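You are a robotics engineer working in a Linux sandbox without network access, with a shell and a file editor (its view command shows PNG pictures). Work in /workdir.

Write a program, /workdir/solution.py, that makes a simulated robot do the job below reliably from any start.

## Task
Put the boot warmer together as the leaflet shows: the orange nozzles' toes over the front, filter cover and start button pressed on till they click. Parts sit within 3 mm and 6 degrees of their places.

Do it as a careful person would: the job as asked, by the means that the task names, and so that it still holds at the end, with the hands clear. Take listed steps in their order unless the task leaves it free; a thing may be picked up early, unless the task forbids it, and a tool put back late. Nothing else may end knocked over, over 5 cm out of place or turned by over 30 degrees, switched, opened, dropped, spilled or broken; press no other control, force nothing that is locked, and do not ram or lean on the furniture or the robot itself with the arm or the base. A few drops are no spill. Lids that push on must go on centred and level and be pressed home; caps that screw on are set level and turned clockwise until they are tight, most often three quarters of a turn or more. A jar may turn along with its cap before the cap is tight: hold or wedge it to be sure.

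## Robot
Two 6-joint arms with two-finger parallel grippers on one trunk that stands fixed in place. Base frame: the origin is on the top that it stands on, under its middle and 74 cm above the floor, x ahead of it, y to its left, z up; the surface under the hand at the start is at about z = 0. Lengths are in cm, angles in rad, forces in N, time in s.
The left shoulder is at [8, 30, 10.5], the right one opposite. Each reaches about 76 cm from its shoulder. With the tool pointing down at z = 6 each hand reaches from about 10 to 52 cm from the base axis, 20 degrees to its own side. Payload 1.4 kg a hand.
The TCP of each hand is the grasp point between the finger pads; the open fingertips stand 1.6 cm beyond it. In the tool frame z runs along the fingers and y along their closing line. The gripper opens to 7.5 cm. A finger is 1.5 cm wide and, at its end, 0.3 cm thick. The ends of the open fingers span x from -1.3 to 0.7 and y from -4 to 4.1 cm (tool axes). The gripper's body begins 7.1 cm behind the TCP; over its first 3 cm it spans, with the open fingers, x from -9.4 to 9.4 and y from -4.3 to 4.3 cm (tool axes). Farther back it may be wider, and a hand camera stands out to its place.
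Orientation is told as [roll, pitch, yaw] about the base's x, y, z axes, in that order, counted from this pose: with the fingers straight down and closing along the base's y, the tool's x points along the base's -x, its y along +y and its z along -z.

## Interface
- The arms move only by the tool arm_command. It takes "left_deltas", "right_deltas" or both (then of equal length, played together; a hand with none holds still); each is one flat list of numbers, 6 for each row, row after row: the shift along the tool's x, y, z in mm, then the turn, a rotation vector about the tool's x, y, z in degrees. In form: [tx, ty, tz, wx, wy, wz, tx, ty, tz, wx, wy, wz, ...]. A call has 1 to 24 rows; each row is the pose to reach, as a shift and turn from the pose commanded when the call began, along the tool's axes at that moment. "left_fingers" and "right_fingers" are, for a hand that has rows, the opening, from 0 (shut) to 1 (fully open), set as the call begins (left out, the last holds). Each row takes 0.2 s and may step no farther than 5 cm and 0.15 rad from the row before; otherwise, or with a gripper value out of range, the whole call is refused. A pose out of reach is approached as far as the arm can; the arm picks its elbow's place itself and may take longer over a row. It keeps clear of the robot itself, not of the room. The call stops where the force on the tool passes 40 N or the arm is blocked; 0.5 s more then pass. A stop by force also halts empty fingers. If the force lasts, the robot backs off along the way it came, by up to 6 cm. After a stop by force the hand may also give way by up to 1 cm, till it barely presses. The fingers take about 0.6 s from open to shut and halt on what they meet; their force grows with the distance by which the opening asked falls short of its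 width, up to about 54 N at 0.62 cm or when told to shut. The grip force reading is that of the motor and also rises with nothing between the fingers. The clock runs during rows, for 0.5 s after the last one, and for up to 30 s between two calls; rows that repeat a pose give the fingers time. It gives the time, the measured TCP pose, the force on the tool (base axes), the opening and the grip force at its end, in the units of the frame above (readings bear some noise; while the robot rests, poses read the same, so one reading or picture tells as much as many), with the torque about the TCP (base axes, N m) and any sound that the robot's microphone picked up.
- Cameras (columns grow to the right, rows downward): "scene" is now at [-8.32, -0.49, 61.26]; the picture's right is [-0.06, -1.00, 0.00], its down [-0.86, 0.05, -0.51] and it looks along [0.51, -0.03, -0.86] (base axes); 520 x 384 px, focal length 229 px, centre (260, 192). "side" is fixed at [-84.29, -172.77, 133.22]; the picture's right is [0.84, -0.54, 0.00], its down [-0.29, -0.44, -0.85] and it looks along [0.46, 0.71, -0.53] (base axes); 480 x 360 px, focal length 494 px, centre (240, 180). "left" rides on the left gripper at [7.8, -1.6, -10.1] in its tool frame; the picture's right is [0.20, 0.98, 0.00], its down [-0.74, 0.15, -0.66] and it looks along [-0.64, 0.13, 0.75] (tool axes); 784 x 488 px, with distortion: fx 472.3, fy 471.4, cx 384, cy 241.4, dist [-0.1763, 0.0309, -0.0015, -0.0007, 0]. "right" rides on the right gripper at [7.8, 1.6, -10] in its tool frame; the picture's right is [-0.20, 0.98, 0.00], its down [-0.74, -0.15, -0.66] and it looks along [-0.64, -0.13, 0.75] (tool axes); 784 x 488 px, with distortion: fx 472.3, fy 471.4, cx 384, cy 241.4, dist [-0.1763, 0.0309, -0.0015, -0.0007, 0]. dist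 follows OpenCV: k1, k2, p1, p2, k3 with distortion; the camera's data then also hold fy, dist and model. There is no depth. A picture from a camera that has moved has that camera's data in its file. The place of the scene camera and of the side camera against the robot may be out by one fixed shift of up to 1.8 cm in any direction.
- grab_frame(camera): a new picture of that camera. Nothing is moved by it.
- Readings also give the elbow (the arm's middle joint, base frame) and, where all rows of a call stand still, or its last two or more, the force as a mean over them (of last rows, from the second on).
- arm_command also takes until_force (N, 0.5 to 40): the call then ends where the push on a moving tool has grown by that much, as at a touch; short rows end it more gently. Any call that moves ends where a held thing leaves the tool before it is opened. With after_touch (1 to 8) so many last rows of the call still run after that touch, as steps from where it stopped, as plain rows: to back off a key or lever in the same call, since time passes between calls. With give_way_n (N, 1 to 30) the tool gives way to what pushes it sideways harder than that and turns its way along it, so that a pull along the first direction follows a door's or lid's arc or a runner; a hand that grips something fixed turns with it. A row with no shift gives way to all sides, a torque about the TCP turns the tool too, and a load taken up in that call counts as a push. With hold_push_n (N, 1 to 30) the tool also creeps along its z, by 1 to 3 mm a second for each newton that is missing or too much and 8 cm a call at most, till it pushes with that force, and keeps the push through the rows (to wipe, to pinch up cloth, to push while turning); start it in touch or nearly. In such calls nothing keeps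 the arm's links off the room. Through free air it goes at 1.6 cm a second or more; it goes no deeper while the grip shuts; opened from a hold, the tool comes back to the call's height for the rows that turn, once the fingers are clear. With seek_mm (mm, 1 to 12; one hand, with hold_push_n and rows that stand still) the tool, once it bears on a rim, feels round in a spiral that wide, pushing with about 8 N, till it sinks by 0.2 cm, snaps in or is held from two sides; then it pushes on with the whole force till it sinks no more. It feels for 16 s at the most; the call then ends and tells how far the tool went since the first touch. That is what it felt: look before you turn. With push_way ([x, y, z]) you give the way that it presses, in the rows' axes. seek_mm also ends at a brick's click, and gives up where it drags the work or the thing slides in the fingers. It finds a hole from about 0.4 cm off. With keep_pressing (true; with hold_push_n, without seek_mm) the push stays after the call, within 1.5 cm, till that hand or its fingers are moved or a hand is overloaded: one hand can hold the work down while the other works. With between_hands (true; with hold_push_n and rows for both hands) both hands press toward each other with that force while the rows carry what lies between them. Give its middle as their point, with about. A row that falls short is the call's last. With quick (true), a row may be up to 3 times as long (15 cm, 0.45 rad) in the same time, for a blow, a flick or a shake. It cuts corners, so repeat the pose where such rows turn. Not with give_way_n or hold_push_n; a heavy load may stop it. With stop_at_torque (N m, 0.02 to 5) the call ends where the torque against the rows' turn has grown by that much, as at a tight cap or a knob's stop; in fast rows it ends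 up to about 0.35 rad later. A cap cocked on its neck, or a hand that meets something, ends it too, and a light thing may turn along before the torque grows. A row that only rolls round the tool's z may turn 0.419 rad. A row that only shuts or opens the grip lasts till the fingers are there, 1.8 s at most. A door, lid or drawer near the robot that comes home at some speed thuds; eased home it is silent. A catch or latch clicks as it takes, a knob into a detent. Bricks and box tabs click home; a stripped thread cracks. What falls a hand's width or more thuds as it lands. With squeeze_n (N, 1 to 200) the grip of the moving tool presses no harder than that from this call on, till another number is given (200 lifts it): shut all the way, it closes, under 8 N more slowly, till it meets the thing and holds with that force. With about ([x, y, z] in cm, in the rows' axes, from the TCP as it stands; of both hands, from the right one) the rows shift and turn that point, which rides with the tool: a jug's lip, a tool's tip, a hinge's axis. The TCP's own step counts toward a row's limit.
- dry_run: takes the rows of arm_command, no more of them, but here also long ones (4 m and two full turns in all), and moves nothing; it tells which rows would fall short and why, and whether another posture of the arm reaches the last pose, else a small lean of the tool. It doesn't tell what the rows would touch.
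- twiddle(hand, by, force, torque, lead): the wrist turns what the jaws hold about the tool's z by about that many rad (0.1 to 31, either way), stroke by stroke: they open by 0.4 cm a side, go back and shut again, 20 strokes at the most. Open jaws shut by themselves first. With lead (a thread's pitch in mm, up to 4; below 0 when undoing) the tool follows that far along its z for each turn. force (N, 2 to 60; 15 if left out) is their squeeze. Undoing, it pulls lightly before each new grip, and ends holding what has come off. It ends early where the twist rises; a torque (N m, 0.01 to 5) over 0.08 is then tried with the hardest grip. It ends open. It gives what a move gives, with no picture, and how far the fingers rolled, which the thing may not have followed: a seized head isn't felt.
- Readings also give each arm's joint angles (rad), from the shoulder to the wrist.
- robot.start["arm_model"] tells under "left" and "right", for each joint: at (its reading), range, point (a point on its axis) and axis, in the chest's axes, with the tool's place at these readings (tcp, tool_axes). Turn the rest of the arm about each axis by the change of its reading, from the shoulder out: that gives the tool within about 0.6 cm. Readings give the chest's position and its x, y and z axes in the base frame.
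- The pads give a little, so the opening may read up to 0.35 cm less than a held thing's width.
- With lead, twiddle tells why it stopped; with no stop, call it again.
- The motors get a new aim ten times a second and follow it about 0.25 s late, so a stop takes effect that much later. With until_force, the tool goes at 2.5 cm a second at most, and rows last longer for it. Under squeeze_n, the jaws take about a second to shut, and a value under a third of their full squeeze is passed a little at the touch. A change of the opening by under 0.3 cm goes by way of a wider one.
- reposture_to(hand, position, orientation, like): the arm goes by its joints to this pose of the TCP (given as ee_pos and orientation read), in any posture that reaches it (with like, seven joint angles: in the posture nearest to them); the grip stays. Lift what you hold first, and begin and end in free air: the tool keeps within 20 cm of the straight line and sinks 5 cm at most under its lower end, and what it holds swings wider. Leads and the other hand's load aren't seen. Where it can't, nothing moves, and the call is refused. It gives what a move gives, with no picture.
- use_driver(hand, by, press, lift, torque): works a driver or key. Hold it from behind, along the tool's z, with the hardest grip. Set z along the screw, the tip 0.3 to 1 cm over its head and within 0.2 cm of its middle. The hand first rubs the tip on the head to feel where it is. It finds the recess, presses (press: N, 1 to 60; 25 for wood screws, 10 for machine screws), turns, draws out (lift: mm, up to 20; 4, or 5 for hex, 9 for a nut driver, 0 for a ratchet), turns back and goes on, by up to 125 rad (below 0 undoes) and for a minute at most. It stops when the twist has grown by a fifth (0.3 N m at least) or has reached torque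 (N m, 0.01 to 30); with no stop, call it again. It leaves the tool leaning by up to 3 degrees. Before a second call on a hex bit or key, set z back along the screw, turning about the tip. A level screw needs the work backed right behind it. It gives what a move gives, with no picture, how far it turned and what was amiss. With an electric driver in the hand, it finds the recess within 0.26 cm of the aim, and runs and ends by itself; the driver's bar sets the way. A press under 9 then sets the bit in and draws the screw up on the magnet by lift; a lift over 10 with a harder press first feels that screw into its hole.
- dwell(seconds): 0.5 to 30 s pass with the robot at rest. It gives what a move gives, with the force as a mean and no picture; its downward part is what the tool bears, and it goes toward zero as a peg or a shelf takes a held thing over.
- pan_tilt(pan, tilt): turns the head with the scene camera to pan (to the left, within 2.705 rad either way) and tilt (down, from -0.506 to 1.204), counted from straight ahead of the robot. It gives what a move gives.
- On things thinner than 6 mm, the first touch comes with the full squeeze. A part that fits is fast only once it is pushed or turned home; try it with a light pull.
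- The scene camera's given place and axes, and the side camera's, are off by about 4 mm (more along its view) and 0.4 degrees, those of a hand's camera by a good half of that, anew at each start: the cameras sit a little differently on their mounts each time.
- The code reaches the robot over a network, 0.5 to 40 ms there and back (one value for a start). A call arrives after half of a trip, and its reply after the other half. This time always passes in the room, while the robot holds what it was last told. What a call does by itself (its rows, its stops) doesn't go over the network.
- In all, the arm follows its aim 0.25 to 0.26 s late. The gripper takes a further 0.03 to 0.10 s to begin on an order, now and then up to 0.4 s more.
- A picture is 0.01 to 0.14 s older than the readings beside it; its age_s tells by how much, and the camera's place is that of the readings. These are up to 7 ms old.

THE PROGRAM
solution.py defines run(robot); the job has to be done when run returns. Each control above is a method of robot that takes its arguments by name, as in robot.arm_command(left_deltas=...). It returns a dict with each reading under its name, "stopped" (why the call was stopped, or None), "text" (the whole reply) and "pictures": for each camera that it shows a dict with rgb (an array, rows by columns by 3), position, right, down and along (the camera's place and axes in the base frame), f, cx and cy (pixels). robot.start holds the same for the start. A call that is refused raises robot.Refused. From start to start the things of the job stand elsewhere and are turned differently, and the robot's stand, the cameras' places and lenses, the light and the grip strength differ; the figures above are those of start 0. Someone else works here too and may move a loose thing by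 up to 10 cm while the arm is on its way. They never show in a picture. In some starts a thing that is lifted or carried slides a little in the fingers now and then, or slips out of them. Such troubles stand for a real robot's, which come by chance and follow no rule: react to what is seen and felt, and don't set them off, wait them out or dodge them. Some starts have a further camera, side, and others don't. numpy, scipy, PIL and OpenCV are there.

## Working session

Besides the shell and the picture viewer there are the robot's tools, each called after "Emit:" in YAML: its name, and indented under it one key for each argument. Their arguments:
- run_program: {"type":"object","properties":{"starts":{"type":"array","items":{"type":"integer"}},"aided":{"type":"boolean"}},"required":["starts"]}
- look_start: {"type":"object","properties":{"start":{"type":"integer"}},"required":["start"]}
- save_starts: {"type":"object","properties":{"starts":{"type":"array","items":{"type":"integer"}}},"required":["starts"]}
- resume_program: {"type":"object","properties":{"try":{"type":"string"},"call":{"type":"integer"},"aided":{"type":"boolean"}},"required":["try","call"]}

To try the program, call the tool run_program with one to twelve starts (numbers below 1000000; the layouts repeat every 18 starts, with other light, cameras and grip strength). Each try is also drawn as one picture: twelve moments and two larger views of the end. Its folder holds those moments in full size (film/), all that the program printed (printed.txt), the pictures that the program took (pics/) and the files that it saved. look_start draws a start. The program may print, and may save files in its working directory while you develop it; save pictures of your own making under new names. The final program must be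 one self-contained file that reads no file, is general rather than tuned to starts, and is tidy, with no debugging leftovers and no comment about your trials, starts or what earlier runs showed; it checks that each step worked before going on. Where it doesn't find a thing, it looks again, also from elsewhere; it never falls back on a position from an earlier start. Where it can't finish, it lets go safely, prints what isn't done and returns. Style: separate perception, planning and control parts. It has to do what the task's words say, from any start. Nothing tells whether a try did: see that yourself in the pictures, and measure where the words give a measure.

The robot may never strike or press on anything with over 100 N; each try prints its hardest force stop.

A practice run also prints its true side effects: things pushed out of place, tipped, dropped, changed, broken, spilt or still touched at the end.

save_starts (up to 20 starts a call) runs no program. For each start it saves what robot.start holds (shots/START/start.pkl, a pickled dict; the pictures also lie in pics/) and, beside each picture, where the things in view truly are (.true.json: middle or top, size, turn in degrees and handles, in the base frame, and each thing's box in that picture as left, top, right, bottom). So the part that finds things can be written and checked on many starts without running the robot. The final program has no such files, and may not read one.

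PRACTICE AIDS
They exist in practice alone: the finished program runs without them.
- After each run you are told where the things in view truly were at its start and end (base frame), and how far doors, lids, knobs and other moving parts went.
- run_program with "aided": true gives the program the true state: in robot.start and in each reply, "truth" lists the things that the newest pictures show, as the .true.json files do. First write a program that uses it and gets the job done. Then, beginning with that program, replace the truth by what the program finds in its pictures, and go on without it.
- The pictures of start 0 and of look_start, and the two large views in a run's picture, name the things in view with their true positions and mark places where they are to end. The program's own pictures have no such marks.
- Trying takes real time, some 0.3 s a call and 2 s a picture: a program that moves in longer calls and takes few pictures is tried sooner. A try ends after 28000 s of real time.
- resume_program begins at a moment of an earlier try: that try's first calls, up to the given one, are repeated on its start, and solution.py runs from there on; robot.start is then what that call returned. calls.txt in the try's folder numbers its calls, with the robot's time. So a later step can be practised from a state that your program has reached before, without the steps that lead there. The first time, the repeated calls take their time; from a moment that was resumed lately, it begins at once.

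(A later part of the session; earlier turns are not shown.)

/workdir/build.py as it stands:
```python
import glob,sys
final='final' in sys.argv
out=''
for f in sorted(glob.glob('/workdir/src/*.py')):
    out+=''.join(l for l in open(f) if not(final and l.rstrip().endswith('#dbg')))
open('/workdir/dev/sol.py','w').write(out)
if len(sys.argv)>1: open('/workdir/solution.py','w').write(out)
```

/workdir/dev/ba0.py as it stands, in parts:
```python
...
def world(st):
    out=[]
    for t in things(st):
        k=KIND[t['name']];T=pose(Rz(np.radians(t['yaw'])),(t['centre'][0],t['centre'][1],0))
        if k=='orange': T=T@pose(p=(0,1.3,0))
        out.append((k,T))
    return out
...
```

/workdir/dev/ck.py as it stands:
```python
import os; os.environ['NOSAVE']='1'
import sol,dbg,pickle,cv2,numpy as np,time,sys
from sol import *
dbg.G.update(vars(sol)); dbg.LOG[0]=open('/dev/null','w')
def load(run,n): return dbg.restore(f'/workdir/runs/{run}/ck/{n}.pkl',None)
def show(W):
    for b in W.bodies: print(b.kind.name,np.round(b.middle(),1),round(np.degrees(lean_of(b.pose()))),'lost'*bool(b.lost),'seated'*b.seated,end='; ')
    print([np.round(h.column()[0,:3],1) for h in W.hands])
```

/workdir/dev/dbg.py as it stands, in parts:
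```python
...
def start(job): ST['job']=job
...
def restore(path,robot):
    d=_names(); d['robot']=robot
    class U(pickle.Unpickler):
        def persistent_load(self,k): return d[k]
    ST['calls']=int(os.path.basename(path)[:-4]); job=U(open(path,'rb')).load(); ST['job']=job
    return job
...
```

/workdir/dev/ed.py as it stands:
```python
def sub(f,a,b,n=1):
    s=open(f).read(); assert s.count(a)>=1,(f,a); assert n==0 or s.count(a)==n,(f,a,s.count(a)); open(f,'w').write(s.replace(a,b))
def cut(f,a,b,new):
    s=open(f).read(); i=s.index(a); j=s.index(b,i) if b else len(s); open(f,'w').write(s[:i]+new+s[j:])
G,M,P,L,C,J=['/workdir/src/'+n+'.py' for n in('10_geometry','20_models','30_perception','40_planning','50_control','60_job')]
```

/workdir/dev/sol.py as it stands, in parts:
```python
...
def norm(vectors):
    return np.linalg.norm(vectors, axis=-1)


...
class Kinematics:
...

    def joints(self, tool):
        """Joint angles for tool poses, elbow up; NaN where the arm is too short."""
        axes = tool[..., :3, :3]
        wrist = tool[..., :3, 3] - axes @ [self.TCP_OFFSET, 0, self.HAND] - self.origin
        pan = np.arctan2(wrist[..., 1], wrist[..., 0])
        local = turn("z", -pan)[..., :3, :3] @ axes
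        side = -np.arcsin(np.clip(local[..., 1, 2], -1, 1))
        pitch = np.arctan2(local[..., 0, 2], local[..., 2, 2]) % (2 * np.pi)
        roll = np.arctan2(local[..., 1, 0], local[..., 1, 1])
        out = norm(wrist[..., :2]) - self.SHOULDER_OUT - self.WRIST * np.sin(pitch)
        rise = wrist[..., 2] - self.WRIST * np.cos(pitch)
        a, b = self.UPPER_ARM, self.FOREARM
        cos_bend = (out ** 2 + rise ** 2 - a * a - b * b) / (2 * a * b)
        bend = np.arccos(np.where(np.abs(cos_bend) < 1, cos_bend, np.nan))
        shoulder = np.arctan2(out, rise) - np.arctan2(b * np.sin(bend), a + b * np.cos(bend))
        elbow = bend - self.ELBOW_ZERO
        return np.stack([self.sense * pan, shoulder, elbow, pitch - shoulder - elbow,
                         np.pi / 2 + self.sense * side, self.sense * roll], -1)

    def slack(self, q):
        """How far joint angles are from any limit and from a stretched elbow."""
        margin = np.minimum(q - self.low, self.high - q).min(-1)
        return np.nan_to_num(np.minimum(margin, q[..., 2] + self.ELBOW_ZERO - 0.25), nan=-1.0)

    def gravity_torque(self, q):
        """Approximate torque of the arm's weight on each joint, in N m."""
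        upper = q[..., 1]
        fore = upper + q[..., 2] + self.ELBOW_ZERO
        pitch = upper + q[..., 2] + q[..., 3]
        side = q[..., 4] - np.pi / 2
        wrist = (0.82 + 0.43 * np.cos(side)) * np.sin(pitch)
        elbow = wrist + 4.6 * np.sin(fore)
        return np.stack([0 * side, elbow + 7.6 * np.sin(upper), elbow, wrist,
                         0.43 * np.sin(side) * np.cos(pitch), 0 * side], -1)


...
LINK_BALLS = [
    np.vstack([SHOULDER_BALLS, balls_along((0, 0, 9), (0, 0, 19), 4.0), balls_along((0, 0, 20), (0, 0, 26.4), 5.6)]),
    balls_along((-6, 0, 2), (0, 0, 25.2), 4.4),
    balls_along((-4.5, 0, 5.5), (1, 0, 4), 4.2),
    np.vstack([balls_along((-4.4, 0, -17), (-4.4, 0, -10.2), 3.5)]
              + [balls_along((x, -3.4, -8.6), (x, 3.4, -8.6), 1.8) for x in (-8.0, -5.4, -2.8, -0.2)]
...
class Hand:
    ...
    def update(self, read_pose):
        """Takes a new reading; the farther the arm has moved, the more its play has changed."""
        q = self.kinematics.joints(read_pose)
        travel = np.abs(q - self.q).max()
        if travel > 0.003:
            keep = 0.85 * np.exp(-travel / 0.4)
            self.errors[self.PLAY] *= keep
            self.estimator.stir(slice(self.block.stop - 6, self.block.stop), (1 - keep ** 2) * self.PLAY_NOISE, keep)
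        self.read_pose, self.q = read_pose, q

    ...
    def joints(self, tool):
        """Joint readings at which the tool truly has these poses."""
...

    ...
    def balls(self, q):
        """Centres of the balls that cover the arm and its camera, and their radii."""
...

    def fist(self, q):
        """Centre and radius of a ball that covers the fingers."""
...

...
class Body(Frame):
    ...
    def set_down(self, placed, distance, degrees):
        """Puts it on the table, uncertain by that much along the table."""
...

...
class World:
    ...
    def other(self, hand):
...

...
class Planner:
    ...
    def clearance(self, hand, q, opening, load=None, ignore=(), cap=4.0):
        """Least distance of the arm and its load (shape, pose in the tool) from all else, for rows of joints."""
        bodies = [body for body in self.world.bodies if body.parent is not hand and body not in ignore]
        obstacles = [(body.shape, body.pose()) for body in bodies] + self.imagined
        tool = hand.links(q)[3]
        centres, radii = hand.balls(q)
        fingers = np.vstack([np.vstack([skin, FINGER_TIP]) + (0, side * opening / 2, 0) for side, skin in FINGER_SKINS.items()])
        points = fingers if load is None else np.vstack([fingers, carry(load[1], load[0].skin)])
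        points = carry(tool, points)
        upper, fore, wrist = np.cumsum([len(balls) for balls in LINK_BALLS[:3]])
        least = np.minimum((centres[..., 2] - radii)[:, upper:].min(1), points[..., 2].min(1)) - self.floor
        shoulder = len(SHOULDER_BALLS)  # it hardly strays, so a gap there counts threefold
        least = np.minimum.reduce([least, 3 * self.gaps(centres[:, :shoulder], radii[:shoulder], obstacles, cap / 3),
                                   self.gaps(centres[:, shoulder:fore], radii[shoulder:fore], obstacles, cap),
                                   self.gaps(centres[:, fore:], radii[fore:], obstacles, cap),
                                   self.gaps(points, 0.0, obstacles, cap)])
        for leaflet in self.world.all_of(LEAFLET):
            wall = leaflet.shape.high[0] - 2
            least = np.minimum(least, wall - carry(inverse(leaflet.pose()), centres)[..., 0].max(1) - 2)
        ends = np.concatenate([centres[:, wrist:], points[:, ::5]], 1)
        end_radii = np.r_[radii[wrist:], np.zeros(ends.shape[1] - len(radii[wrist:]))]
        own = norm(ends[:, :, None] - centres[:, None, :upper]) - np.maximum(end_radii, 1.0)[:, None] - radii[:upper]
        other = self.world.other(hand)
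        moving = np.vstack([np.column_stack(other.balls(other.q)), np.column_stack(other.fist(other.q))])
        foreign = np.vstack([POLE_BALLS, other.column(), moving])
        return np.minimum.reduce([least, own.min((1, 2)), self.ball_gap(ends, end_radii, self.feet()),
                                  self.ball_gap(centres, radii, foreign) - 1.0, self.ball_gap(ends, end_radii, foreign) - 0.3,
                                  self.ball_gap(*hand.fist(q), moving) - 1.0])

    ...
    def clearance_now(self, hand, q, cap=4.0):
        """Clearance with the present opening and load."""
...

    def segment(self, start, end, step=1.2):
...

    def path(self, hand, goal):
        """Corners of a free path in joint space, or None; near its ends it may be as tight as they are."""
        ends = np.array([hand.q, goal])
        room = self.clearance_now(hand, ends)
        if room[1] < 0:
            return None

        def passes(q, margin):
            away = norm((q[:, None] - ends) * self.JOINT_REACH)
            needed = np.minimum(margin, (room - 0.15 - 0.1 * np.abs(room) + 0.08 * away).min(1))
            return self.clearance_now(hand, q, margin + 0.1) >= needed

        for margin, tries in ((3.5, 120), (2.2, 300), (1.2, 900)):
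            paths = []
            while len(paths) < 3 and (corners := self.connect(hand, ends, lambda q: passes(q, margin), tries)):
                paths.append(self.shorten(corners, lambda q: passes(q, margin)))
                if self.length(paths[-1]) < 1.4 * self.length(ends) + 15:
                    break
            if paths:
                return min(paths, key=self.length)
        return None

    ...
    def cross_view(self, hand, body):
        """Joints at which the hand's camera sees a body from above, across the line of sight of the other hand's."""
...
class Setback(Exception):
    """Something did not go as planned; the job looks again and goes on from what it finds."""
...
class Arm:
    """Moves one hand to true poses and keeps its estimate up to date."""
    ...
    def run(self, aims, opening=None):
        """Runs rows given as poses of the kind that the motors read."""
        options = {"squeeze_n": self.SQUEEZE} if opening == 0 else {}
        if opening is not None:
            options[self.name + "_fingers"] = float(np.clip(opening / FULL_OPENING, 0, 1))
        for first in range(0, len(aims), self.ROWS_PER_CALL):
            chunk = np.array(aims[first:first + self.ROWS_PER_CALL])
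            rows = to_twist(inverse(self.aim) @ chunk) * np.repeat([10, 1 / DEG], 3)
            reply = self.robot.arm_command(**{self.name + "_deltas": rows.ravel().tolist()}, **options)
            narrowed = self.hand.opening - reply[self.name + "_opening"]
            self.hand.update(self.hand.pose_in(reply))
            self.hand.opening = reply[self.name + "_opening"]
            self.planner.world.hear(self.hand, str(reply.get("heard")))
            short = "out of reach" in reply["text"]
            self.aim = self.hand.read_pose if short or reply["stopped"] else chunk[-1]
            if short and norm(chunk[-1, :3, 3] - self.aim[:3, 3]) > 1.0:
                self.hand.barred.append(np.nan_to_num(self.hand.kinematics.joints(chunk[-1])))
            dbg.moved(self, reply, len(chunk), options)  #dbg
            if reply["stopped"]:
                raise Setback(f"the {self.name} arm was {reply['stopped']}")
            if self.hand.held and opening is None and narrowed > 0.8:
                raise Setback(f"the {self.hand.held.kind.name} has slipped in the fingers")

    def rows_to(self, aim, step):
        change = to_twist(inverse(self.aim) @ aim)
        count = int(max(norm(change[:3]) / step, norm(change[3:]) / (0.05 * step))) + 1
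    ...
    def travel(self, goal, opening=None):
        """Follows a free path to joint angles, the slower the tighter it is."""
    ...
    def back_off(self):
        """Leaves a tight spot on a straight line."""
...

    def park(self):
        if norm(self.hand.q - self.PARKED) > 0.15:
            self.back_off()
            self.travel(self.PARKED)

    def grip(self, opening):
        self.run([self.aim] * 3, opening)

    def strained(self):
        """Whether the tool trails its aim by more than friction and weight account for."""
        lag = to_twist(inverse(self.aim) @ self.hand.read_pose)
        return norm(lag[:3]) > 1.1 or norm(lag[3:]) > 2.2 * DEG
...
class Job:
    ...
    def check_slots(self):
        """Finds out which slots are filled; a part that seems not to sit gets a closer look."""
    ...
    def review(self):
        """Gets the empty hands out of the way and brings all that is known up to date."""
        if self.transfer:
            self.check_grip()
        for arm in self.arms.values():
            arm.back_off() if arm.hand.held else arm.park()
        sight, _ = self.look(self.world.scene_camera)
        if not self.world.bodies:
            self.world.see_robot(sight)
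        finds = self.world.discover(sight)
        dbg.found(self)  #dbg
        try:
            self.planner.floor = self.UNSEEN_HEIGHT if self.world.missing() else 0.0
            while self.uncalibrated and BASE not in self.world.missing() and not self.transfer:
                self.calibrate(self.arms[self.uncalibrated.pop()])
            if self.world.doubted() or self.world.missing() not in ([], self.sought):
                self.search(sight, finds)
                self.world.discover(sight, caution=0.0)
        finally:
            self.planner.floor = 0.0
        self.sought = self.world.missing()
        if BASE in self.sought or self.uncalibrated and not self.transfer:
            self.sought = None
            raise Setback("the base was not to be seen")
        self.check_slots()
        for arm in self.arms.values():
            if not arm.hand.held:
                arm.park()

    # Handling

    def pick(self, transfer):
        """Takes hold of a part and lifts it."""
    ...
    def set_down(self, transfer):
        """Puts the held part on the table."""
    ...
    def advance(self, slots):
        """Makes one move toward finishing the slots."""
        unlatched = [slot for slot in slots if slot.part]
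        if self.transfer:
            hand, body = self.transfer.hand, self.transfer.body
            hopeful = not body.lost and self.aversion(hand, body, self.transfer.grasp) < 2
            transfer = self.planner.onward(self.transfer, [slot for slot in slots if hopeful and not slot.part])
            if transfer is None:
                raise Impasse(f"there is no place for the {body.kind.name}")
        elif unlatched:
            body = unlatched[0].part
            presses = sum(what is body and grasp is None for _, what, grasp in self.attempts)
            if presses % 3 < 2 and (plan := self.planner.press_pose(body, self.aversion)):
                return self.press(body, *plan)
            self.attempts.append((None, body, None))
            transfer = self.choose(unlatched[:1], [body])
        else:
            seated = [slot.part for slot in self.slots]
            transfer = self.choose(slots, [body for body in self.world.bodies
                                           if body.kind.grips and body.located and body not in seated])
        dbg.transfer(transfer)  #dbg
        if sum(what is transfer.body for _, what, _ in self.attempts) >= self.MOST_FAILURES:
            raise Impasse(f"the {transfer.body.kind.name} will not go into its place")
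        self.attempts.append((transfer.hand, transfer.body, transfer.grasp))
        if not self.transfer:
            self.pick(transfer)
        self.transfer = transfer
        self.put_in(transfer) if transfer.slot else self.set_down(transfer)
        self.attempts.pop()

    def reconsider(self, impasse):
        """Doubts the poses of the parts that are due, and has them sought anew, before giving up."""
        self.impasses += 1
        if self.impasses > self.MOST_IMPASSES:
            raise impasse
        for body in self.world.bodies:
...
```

```bash
cd /workdir/dev; cat > /tmp/t.py <<'EOF'
import pickle,glob,re,numpy as np
def out(j): return 2+26.4*np.sin(j[1])+25.22*np.sin(j[1]+j[3]-.2402)+7.39*np.sin(j[1]+j[3]+j[4])
O=[];G=[]
for d in sorted(glob.glob('/workdir/runs/02[4-9]*')+glob.glob('/workdir/runs/031*')):
    try: f=open(d+'/moves.pkl','rb')
    except: continue
    prev={}
    while True:
        try: m=pickle.load(f)
        except EOFError: break
        j=m['r'][m['h']+'_joint angles']; O.append(out(j))
        if m['opt'].get('squeeze_n'): G.append(out(j))
        t=m['r']['text']
        if 'out of reach' in t or m['r']['stopped']:
            print(d[-12:],m['call'],'n',m['n'],'out %.1f'%out(j),'from %.1f'%prev.get(m['h'],0),np.round(j,2)[[0,1,3,4,5,6]],re.findall(r'can: (.*)',t)[0][:110] if 'out of reach' in t else m['r']['stopped'])
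        prev[m['h']]=out(j)
O=np.array(O); print(len(O),np.sort(O)[:25].round(1)); print('grips',np.sort(G)[:25].round(1))
EOF
python3 /tmp/t.py; R=../runs/031_start206; grep -n "SETBACK" -B7 $R/log.txt | cut -c1-210
```

```text
024_start146 3 n 2 out 38.5 from 0.0 [0.01 0.46 1.18 1.53 1.56 0.01] row 2 (row 2: joint 4 at its end (1 is at the shoulder); short by 0.5 cm and 0.0 rad)
025_start164 3 n 2 out 38.5 from 0.0 [0.   0.47 1.18 1.53 1.57 0.01] row 2 (row 2: joint 4 at its end (1 is at the shoulder); short by 0.6 cm and 0.0 rad)
025_start164 405 n 4 out 37.1 from 37.1 [ 0.69  0.24  1.82  0.44  1.36 -0.26] stopped in row 4 (left hand): the held thing left the tool; the commanded pose is now the measured one
025_start165 1 n 2 out 38.3 from 0.0 [0.01 0.45 1.18 1.52 1.56 0.01] row 2 (row 2: joint 4 at its end (1 is at the shoulder); short by 0.9 cm and 0.0 rad)
025_start165 3 n 2 out 38.3 from 0.0 [0.01 0.46 1.17 1.53 1.56 0.01] row 2 (row 2: joint 4 at its end (1 is at the shoulder); short by 0.7 cm and 0.0 rad)
025_start169 402 n 4 out 18.8 from 18.9 [-0.18 -0.27  2.34  1.16  1.64 -0.31] row 3 (row 3: the arm would meet the robot's body; short by 0.7 cm and 0.0 rad)
025_start169 403 n 2 out 18.8 from 18.8 [-0.18 -0.27  2.34  1.16  1.64 -0.31] row 1 (row 1: the arm would meet the robot's body; short by 0.7 cm and 0.0 rad)
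025_start169 404 n 2 out 18.8 from 18.8 [-0.18 -0.27  2.34  1.16  1.64 -0.31] row 1 (row 1: the arm would meet the robot's body; short by 0.8 cm and 0.0 rad)
025_start169 405 n 2 out 18.8 from 18.8 [-0.18 -0.27  2.34  1.16  1.64 -0.31] row 1 (row 1: the arm would meet the robot's body; short by 0.8 cm and 0.0 rad)
026_start172 3 n 2 out 38.7 from 0.0 [ 0.    0.48  1.17  1.53  1.57 -0.01] row 2 (row 2: joint 4 at its end (1 is at the shoulder); short by 0.7 cm and 0.0 rad)
026_start173 164 n 3 out 44.6 from 44.5 [1.05 0.56 1.35 0.75 1.58 0.04] row 2 (row 2: the arm would meet the other arm; short by 0.3 cm and 0.0 rad)
026_start175 156 n 5 out 46.7 from 46.6 [1.16 0.7  1.04 1.05 1.66 0.03] row 3 (row 3: the arm would meet the other arm; short by 0.6 cm and 0.0 rad)
026_start175 157 n 4 out 46.7 from 46.7 [1.16 0.7  1.04 1.05 1.66 0.03] row 1 (row 1: the arm would meet the other arm; short by 0.3 cm and 0.0 rad)
026_start175 165 n 5 out 46.8 from 46.8 [1.16 0.71 1.01 1.08 1.66 0.03] row 2 (row 2: the arm would meet the other arm; short by 0.4 cm and 0.0 rad)
026_start175 166 n 5 out 46.8 from 46.8 [1.16 0.71 1.01 1.08 1.66 0.03] row 1 (row 1: the arm would meet the other arm; short by 0.3 cm and 0.0 rad)
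026_start175 174 n 2 out 46.9 from 46.9 [1.16 0.72 1.   1.09 1.66 0.03] row 1 (row 1: the arm would meet the other arm; short by 0.3 cm and 0.0 rad)
026_start175 175 n 2 out 46.9 from 46.9 [1.16 0.72 1.   1.09 1.66 0.03] row 2 (row 2: the arm would meet the other arm; short by 0.3 cm and 0.0 rad)
026_start175 176 n 5 out 46.9 from 46.9 [1.16 0.72 1.   1.09 1.66 0.03] row 1 (row 1: the arm would meet the other arm; short by 0.3 cm and 0.0 rad)
026_start175 177 n 5 out 46.9 from 46.9 [1.16 0.72 1.   1.09 1.66 0.03] row 1 (row 1: the arm would meet the other arm; short by 0.3 cm and 0.0 rad)
026_start175 185 n 5 out 46.7 from 46.7 [1.16 0.7  1.05 1.06 1.66 0.03] row 4 (row 4: the arm would meet the other arm; short by 0.4 cm and 0.0 rad)
026_start175 186 n 4 out 46.7 from 46.7 [1.16 0.7  1.05 1.06 1.66 0.03] row 2 (row 2: the arm would meet the other arm; short by 0.5 cm and 0.0 rad)
026_start175 194 n 2 out 46.8 from 46.8 [1.16 0.71 1.   1.09 1.66 0.02] row 2 (row 2: the arm would meet the other arm; short by 0.3 cm and 0.017 rad)
026_start175 196 n 5 out 46.8 from 46.8 [1.16 0.71 1.   1.09 1.66 0.02] row 1 (row 1: the arm would meet the other arm; short by 0.3 cm and 0.0 rad)
026_start175 197 n 5 out 46.8 from 46.8 [1.16 0.71 1.   1.09 1.66 0.02] row 1 (row 1: the arm would meet the other arm; short by 0.4 cm and 0.0 rad)
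026_start175 203 n 2 out 46.8 from 46.8 [1.16 0.71 1.   1.09 1.66 0.02] row 1 (row 1: the arm would meet the other arm; short by 0.4 cm and 0.0 rad)
026_start175 204 n 2 out 46.8 from 46.8 [1.16 0.71 1.   1.09 1.66 0.02] row 1 (row 1: the arm would meet the other arm; short by 0.5 cm and 0.0 rad)
026_start175 205 n 2 out 46.8 from 46.8 [1.16 0.71 1.   1.09 1.66 0.02] row 1 (row 1: the arm would meet the other arm; short by 0.5 cm and 0.0 rad)
026_start175 206 n 6 out 46.8 from 46.8 [1.16 0.71 1.   1.09 1.66 0.02] row 2 (row 2: the arm would meet the other arm; short by 0.6 cm and 0.0 rad)
026_start175 207 n 6 out 46.8 from 46.8 [1.16 0.71 1.   1.09 1.66 0.02] row 2 (row 2: the arm would meet the other arm; short by 0.6 cm and 0.0 rad)
028_start182 3 n 2 out 38.4 from 0.0 [0.   0.46 1.18 1.53 1.56 0.01] row 2 (row 2: joint 4 at its end (1 is at the shoulder); short by 0.6 cm and 0.0 rad)
031_start200 3 n 2 out 38.4 from 0.0 [0.01 0.46 1.18 1.53 1.57 0.01] row 2 (row 2: joint 4 at its end (1 is at the shoulder); short by 0.6 cm and 0.0 rad)
031_start200 435 n 23 out -0.6 from 15.1 [ 1.61 -0.79  1.42  1.35  1.83  0.09] row 19 (row 19: joint 4 at its end (1 is at the shoulder); short by 0.7 cm and 0.035 rad)
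031_start208 3 n 2 out 38.6 from 0.0 [ 0.    0.47  1.17  1.53  1.57 -0.01] row 2 (row 2: joint 4 at its end (1 is at the shoulder); short by 0.7 cm and 0.0 rad)
031_start208 214 n 3 out 16.7 from 15.9 [-1.44 -0.52  2.42  0.88  1.63  0.06] row 2 (row 2: the arm would meet the robot's body; short by 0.3 cm and 0.0 rad)
031_start208 215 n 2 out 16.7 from 16.7 [-1.44 -0.52  2.42  0.88  1.63  0.06] row 1 (row 1: the arm would meet the robot's body; short by 0.5 cm and 0.0 rad)
031_start208 216 n 2 out 16.7 from 16.7 [-1.44 -0.52  2.42  0.88  1.63  0.06] row 1 (row 1: the arm would meet the robot's body; short by 0.5 cm and 0.0 rad)
031_start208 217 n 2 out 16.7 from 16.7 [-1.44 -0.52  2.42  0.88  1.63  0.06] row 1 (row 1: the arm would meet the robot's body; short by 0.4 cm and 0.0 rad)
8833 [-7.9 -4.8 -0.6  1.5  1.8  2.9  3.4  3.4  4.   4.1  4.3  4.7  5.7  6.
  6.   7.3  8.   8.8  9.1  9.4  9.4  9.5  9.5  9.6  9.7]
grips [11.8 12.8 13.  13.1 13.2 13.3 13.7 13.9 14.  14.  14.3 14.3 14.3 14.4
 14.5 14.5 14.6 14.9 14.9 15.  15.1 15.1 15.2 15.3 15.4]
44-#38 85 l n5 [23.58  4.76  8.27] lag [-0.11  0.04 -0.04] [ 0.5  0.4 -0.3] F [ 2 -2  2] o5.54 g35   
45-#39 87 l n6 [23.69  4.81  6.95] lag [-0.09  0.07  0.27] [ 0.1  0.  -0. ] F [ 0 -1  2] o5.54 g35   
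46-#40 LOOK 13 left base:0.75/0.3 pan:0.89/0.5 grey:0.93/0.2 grey:0.96/0.4 air:0.96/0.4 | err base[ 0.07  0.03 -0.13]t0/0.1 pan[ 0.05 -0.01 -0.04]t1/0.4
47-#41 89 l n3 [23.62  4.78  6.91] lag [-0.09  0.08  0.26] [ 0.2  0.  -0. ] F [ 0 -1  1] o6.96 g0 {'fingers': 0.92}  
48-#42 91 l n7 [23.68  5.7  12.76] lag [ 0.13 -0.17 -0.31] [0.3 0.1 0. ] F [ 1 -1 -1] o6.96 g0   
49-#43 LOOK 14 left base:0.89/0.4 pan:0.98/0.4* grey:0.96/0.7 grey:0.97/0.2 teal:0.99/0.3 cover:0.91/0.3 air:0.93/0.7 cedar:0.98/0.7 | err base[ 0.09  0.03 -0.13]t0/0.1
50-  misfit drip pan 1.01 -0.71 0.3
51:SETBACK the drip pan seems not to have stayed in its place
--
463-#384 638 r n3 [ 33.95 -40.18   5.05] lag [0.12 0.03 0.12] [ 0.1 -0.4  0.1] F [0 1 0] o6.53 g35 {'n': 40, 'fingers': 0.0}  
464-#385 640 r n4 [ 33.59 -40.12   8.11] lag [-0.26  0.09 -0.35] [0.3 0.3 0.1] F [ 0  0 -2] o6.53 g36   
465-#386 LOOK 137 right orang:0.82/1.0 | err base[ 0.14  0.06 -0.13]t0/0.0 orang[ 0.09 -0.1  -0.07]t1/0.4
466-#387 645 r n23 [23.96 15.13 28.82] lag [ 0.13 -0.14 -0.06] [-0.2 -0.  -0.5] F [ 0 -1  0] o6.53 g35   
467-#388 648 l n13 [23.94 26.92 23.87] lag [0.04 0.07 0.07] [0.3 0.3 0.4] F [ 1 -4 -2] o7.46 g0 {'fingers': 1.0}  
468-#389 LOOK 138 right orang:0.67/1.0 | err base[ 0.14  0.06 -0.13]t0/0.0 orang[-0.13 -0.11  0.1 ]t3/3.2
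469-#390 LOOK 139 left orang:0.89/0.4 black:0.82/0.6 teal:0.91/0.5 teal:0.99/0.5 black:0.87/0.5 | err base[ 0.11  0.1  -0.13]t0/0.0 orang[ 0.06 -0.01  0.07]t3/3.2
470:SETBACK the right arm cannot reach that far
```

```bash
cd /workdir/dev; cat > /tmp/t.py <<'EOF'
from ck import *
import glob
def moves(d):
    f=open(d+'/moves.pkl','rb')
    while True:
        try: yield pickle.load(f)
        except EOFError: return
S=pickle.load(open('../shots/0/start.pkl','rb'))
rows=[]
for d in sorted(glob.glob('/workdir/runs/02[4-8]*')+glob.glob('/workdir/runs/031*')):
    try: ms=list(moves(d))
    except: continue
    ck=sorted(glob.glob(d+'/ck/*.pkl'),key=os.path.getmtime)
    if not ck: continue
    W=dbg.restore(ck[-1],None).world
    for H in W.hands: H.errors[:]=0
    for m in ms:
        B=[]
        for H in W.hands:
            q=np.array(m['r'][H.name+'_joint angles'])[[0,1,3,4,5,6]]; c,r=H.balls(q); fc,fr=H.fist(q); B.append((np.vstack([c,fc]),np.r_[r,fr]))
        D=cdist(B[0][0],B[1][0])-B[0][1][:,None]-B[1][1]; i,j=np.unravel_index(D.argmin(),D.shape)
        met='meet the other' in m['r']['text']
        if D.min()<5 or met: rows.append((round(D.min(),1),met,d[-12:],m['call'],i,j))
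print(np.cumsum([len(b) for b in LINK_BALLS]))
seen=set()
for r in sorted(rows):
    k=(r[1],r[2],r[4],r[5])
    if k not in seen and (r[1] or r[0]<3): seen.add(k); print(*r)
EOF
PYTHONPATH=.:$PYTHONPATH python3 /tmp/t.py | head -50
```

```text
[14 22 25 58]
2.6 False 025_start162 237 8 34
2.6 False 026_start174 111 59 59
2.7 False 028_start180 225 8 34
2.8 False 026_start175 150 22 34
3.2 True 026_start175 174 22 34
4.0 True 026_start173 164 34 59
```

```bash
cd /workdir/dev; cat > /tmp/e.py <<'EOF'
from ed import *
sub(G,'''    def joints(self, tool):
        """Joint angles for tool poses, elbow up; NaN where the arm is too short."""
''','''    def joints(self, tool, way=1):
        """Joint angles for tool poses, elbow up and wrist ahead of the pan axis (way -1: behind); NaN out of reach."""
''')
sub(G,"pan = np.arctan2(wrist[..., 1], wrist[..., 0])","pan = np.arctan2(way * wrist[..., 1], way * wrist[..., 0])")
sub(G,"out = norm(wrist[..., :2]) - self.SHOULDER_OUT","out = way * norm(wrist[..., :2]) - self.SHOULDER_OUT")
cut(G,'    def slack(self, q):','    def gravity_torque','''    def inclines(self, q):
        """Angles of the upper arm, the forearm and the wrist link from the vertical."""
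        return q[..., 1], q[..., 1] + q[..., 2] + self.ELBOW_ZERO, q[..., 1] + q[..., 2] + q[..., 3]

    def slack(self, q):
        """How far joint angles are from any limit, from a stretched elbow and from having the wrist over the pan axis."""
        lengths = self.UPPER_ARM, self.FOREARM, self.WRIST
        ahead = self.SHOULDER_OUT + sum(length * np.sin(angle) for length, angle in zip(lengths, self.inclines(q)))
        margins = np.minimum(q - self.low, self.high - q).min(-1), q[..., 2] + self.ELBOW_ZERO - 0.25, (ahead - 7) / 25
        return np.nan_to_num(np.minimum.reduce(margins), nan=-1.0)

''')
sub(G,'''        upper = q[..., 1]
        fore = upper + q[..., 2] + self.ELBOW_ZERO
        pitch = upper + q[..., 2] + q[..., 3]
''','''        upper, fore, pitch = self.inclines(q)
''')
sub(P,'''        q = self.kinematics.joints(read_pose)
        travel''','''        q = max((self.kinematics.joints(read_pose, way) for way in (1, -1)), key=self.kinematics.slack)
        travel''')
sub(L,'''        room = self.clearance_now(hand, ends)
''','''        room, slack = self.clearance_now(hand, ends), hand.kinematics.slack(ends)
''')
sub(L,'''            return self.clearance_now(hand, q, margin + 0.1) >= needed
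''','''            supple = hand.kinematics.slack(q) >= np.minimum(0.05, (slack - 0.02 + 0.003 * away).min(1))
            return supple & (self.clearance_now(hand, q, margin + 0.1) >= needed)
''')
sub(L,'''        moving = np.vstack([np.column_stack(other.balls(other.q)), np.column_stack(other.fist(other.q))])
''','''        moving = np.vstack([np.column_stack(other.balls(other.q)), np.column_stack(other.fist(other.q))]) + (0, 0, 0, 1.2)
''')
sub(C,'''                raise Setback(f"the {self.name} arm was {reply['stopped']}")
''','''                raise Setback(f"the {self.name} arm was {reply['stopped']}")
            if "meet the other arm" in reply["text"]:
                for hand in self.planner.world.hands:
                    hand.barred += [] if hand.held else [hand.q]
                raise Setback("the arms are in each other's way")
''')
cut(C,'    def park(self):','    def grip(','''    def park(self):
        """Gets out of the way; if it cannot, it stays until the other arm has made room."""
        if norm(self.hand.q - self.PARKED) > 0.15:
            try:
                self.back_off()
                self.travel(self.PARKED)
            except (Setback, self.robot.Refused) as setback:
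                print(f"Setback: {setback}.")
                dbg.log("SETBACK in park", setback)  #dbg

''')
sub(J,'''        self.check_slots()
        for arm in self.arms.values():
            if not arm.hand.held:
                arm.park()
''','''        self.check_slots()
        self.park_empty_hands()

    def park_empty_hands(self):
        for arm in self.arms.values():
            if not arm.hand.held:
                arm.park()
''')
sub(J,'''                    self.set_down(transfer)
                for arm in self.arms.values():
                    if not arm.hand.held:
                        arm.park()
                break
            except (Setback, self.robot.Refused) as setback:
                print(f"Setback: {setback}.")
''','''                    self.set_down(transfer)
            except (Setback, self.robot.Refused) as setback:
                print(f"Setback: {setback}.")
            self.park_empty_hands()
''')
EOF
PYTHONPATH=.:$PYTHONPATH python3 /tmp/e.py; cd ..; python3 build.py; cd dev; cat > /tmp/t.py <<'EOF'
from ck import *
job=load('031_start200',435); PL=job.planner; L,H=job.world.hands; K=H.kinematics
H.update(H.read_pose); print('q',H.q.round(3),K.slack(H.q),PL.clearance_now(H,H.q[None]))
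t=time.time(); p=PL.path(H,Arm.PARKED); print(np.round(p,2),time.time()-t)
H.q=Arm.PARKED.copy(); H.barred=[]
q=PL.cross_view(H,L.held); print('view',q.round(2),K.slack(q)); p=PL.path(H,q); print(np.round(p,2), min(K.slack(PL.segment(a,b)).min() for a,b in zip(p,p[1:])))
EOF
PYTHONPATH=.:$PYTHONPATH python3 /tmp/t.py
```

```text
q [ 1.602 -0.793  1.418  1.348  1.819  0.085] -0.3020277673648813 [3.94797489]
[[ 1.6  -0.79  1.42  1.35  1.82  0.08]
 [ 1.31 -0.47  0.98  1.05  2.12  0.21]
 [ 0.93 -0.48  1.14  0.92  2.01  0.17]
 [ 0.66 -0.51  1.27  0.83  1.93  0.14]
 [-0.12 -0.58  1.65  0.6   1.67  0.04]
 [-0.45 -0.6   1.8   0.5   1.57  0.  ]] 1.5035645961761475
view [-0.19 -0.52  1.8   1.46  0.83 -0.93] 0.07653026368324656
[[-0.45 -0.6   1.8   0.5   1.57  0.  ]
 [-0.19 -0.52  1.8   1.46  0.83 -0.93]] 0.07653026368324656
```

```bash
cd /workdir/dev; cat > /tmp/e.py <<'EOF'
from ed import *
sub(L,'''        room, slack = self.clearance_now(hand, ends), hand.kinematics.slack(ends)
''','''        room, slack = self.clearance_now(hand, ends), min(0.05, hand.kinematics.slack(ends).min() - 0.02)
''')
sub(L,'''            supple = hand.kinematics.slack(q) >= np.minimum(0.05, (slack - 0.02 + 0.003 * away).min(1))
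            return supple & (self.clearance_now(hand, q, margin + 0.1) >= needed)
''','''            return (self.clearance_now(hand, q, margin + 0.1) >= needed) & (hand.kinematics.slack(q) > slack)
''')
EOF
PYTHONPATH=.:$PYTHONPATH python3 /tmp/e.py; cd ..; python3 build.py; cd dev; (timeout 560 python3 t_plan.py 0 1 2 3 4 5 6 7 8 > /tmp/a.txt & timeout 560 python3 t_plan.py 9 10 11 12 13 14 15 16 17 > /tmp/b.txt; wait); cat /tmp/a.txt /tmp/b.txt | awk '{printf "%s %s", $1,$2; for(i=3;i<=NF;i++){split($i,a,"/"); if ($i~/FAIL|!|>T/ || a[2]+0>2) printf " %s",$i}; print ""}'
```

```text
0 38s(7) ora>T:l10/3.5 ora>T:r0/4.1
1 48s(9) ced:l25/2.2 fil>T:r10/3.0 ora>T:l10/3.6 ora>T:l30/4.5
2 37s(8) ora>T:r10/4.1
3 48s(9) fil>T:r10/3.1 ora>T:l10/3.8 ora>T:r0/4.3
4 30s(6) dri:l5/3.2 fil>T:r0/3.3
5 43s(9) ora>T:r20/4.0 ora>T:r10/4.2
6 37s(7) ora>T:r10/4.2
7 44s(7) ora>T:r0/3.5 ora>T:l10/5.0
8 36s(7) ora>T:r10/4.6
9 27s(6)
10 41s(8) ora>T:r10/5.1 ora>T:l0/4.4
11 32s(7) ora>T:r0/4.5
12 36s(9) ora>T:l10/3.7
13 57s(12) dri:l30/3.3 bla>T:r0/3.6 ora>T:l10/3.8 ora>T:r10/3.8
14 50s(10) air:r10/2.3 ora>T:l10/4.7 ora>T:r30/3.9
15 50s(10) ora>T:l0/3.5 ora>T:r0/4.3
16 34s(8) dri:r15/5.7 gre:r15/4.4 ora>T:l10/3.7
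17 38s(8) ora>T:l10/3.8 ora>T:r10/4.1
```

```bash
cd /workdir; python3 build.py dev; df -h /workdir | tail -1
```

```text
/dev/vda        252G   10G   72G  13% /
```

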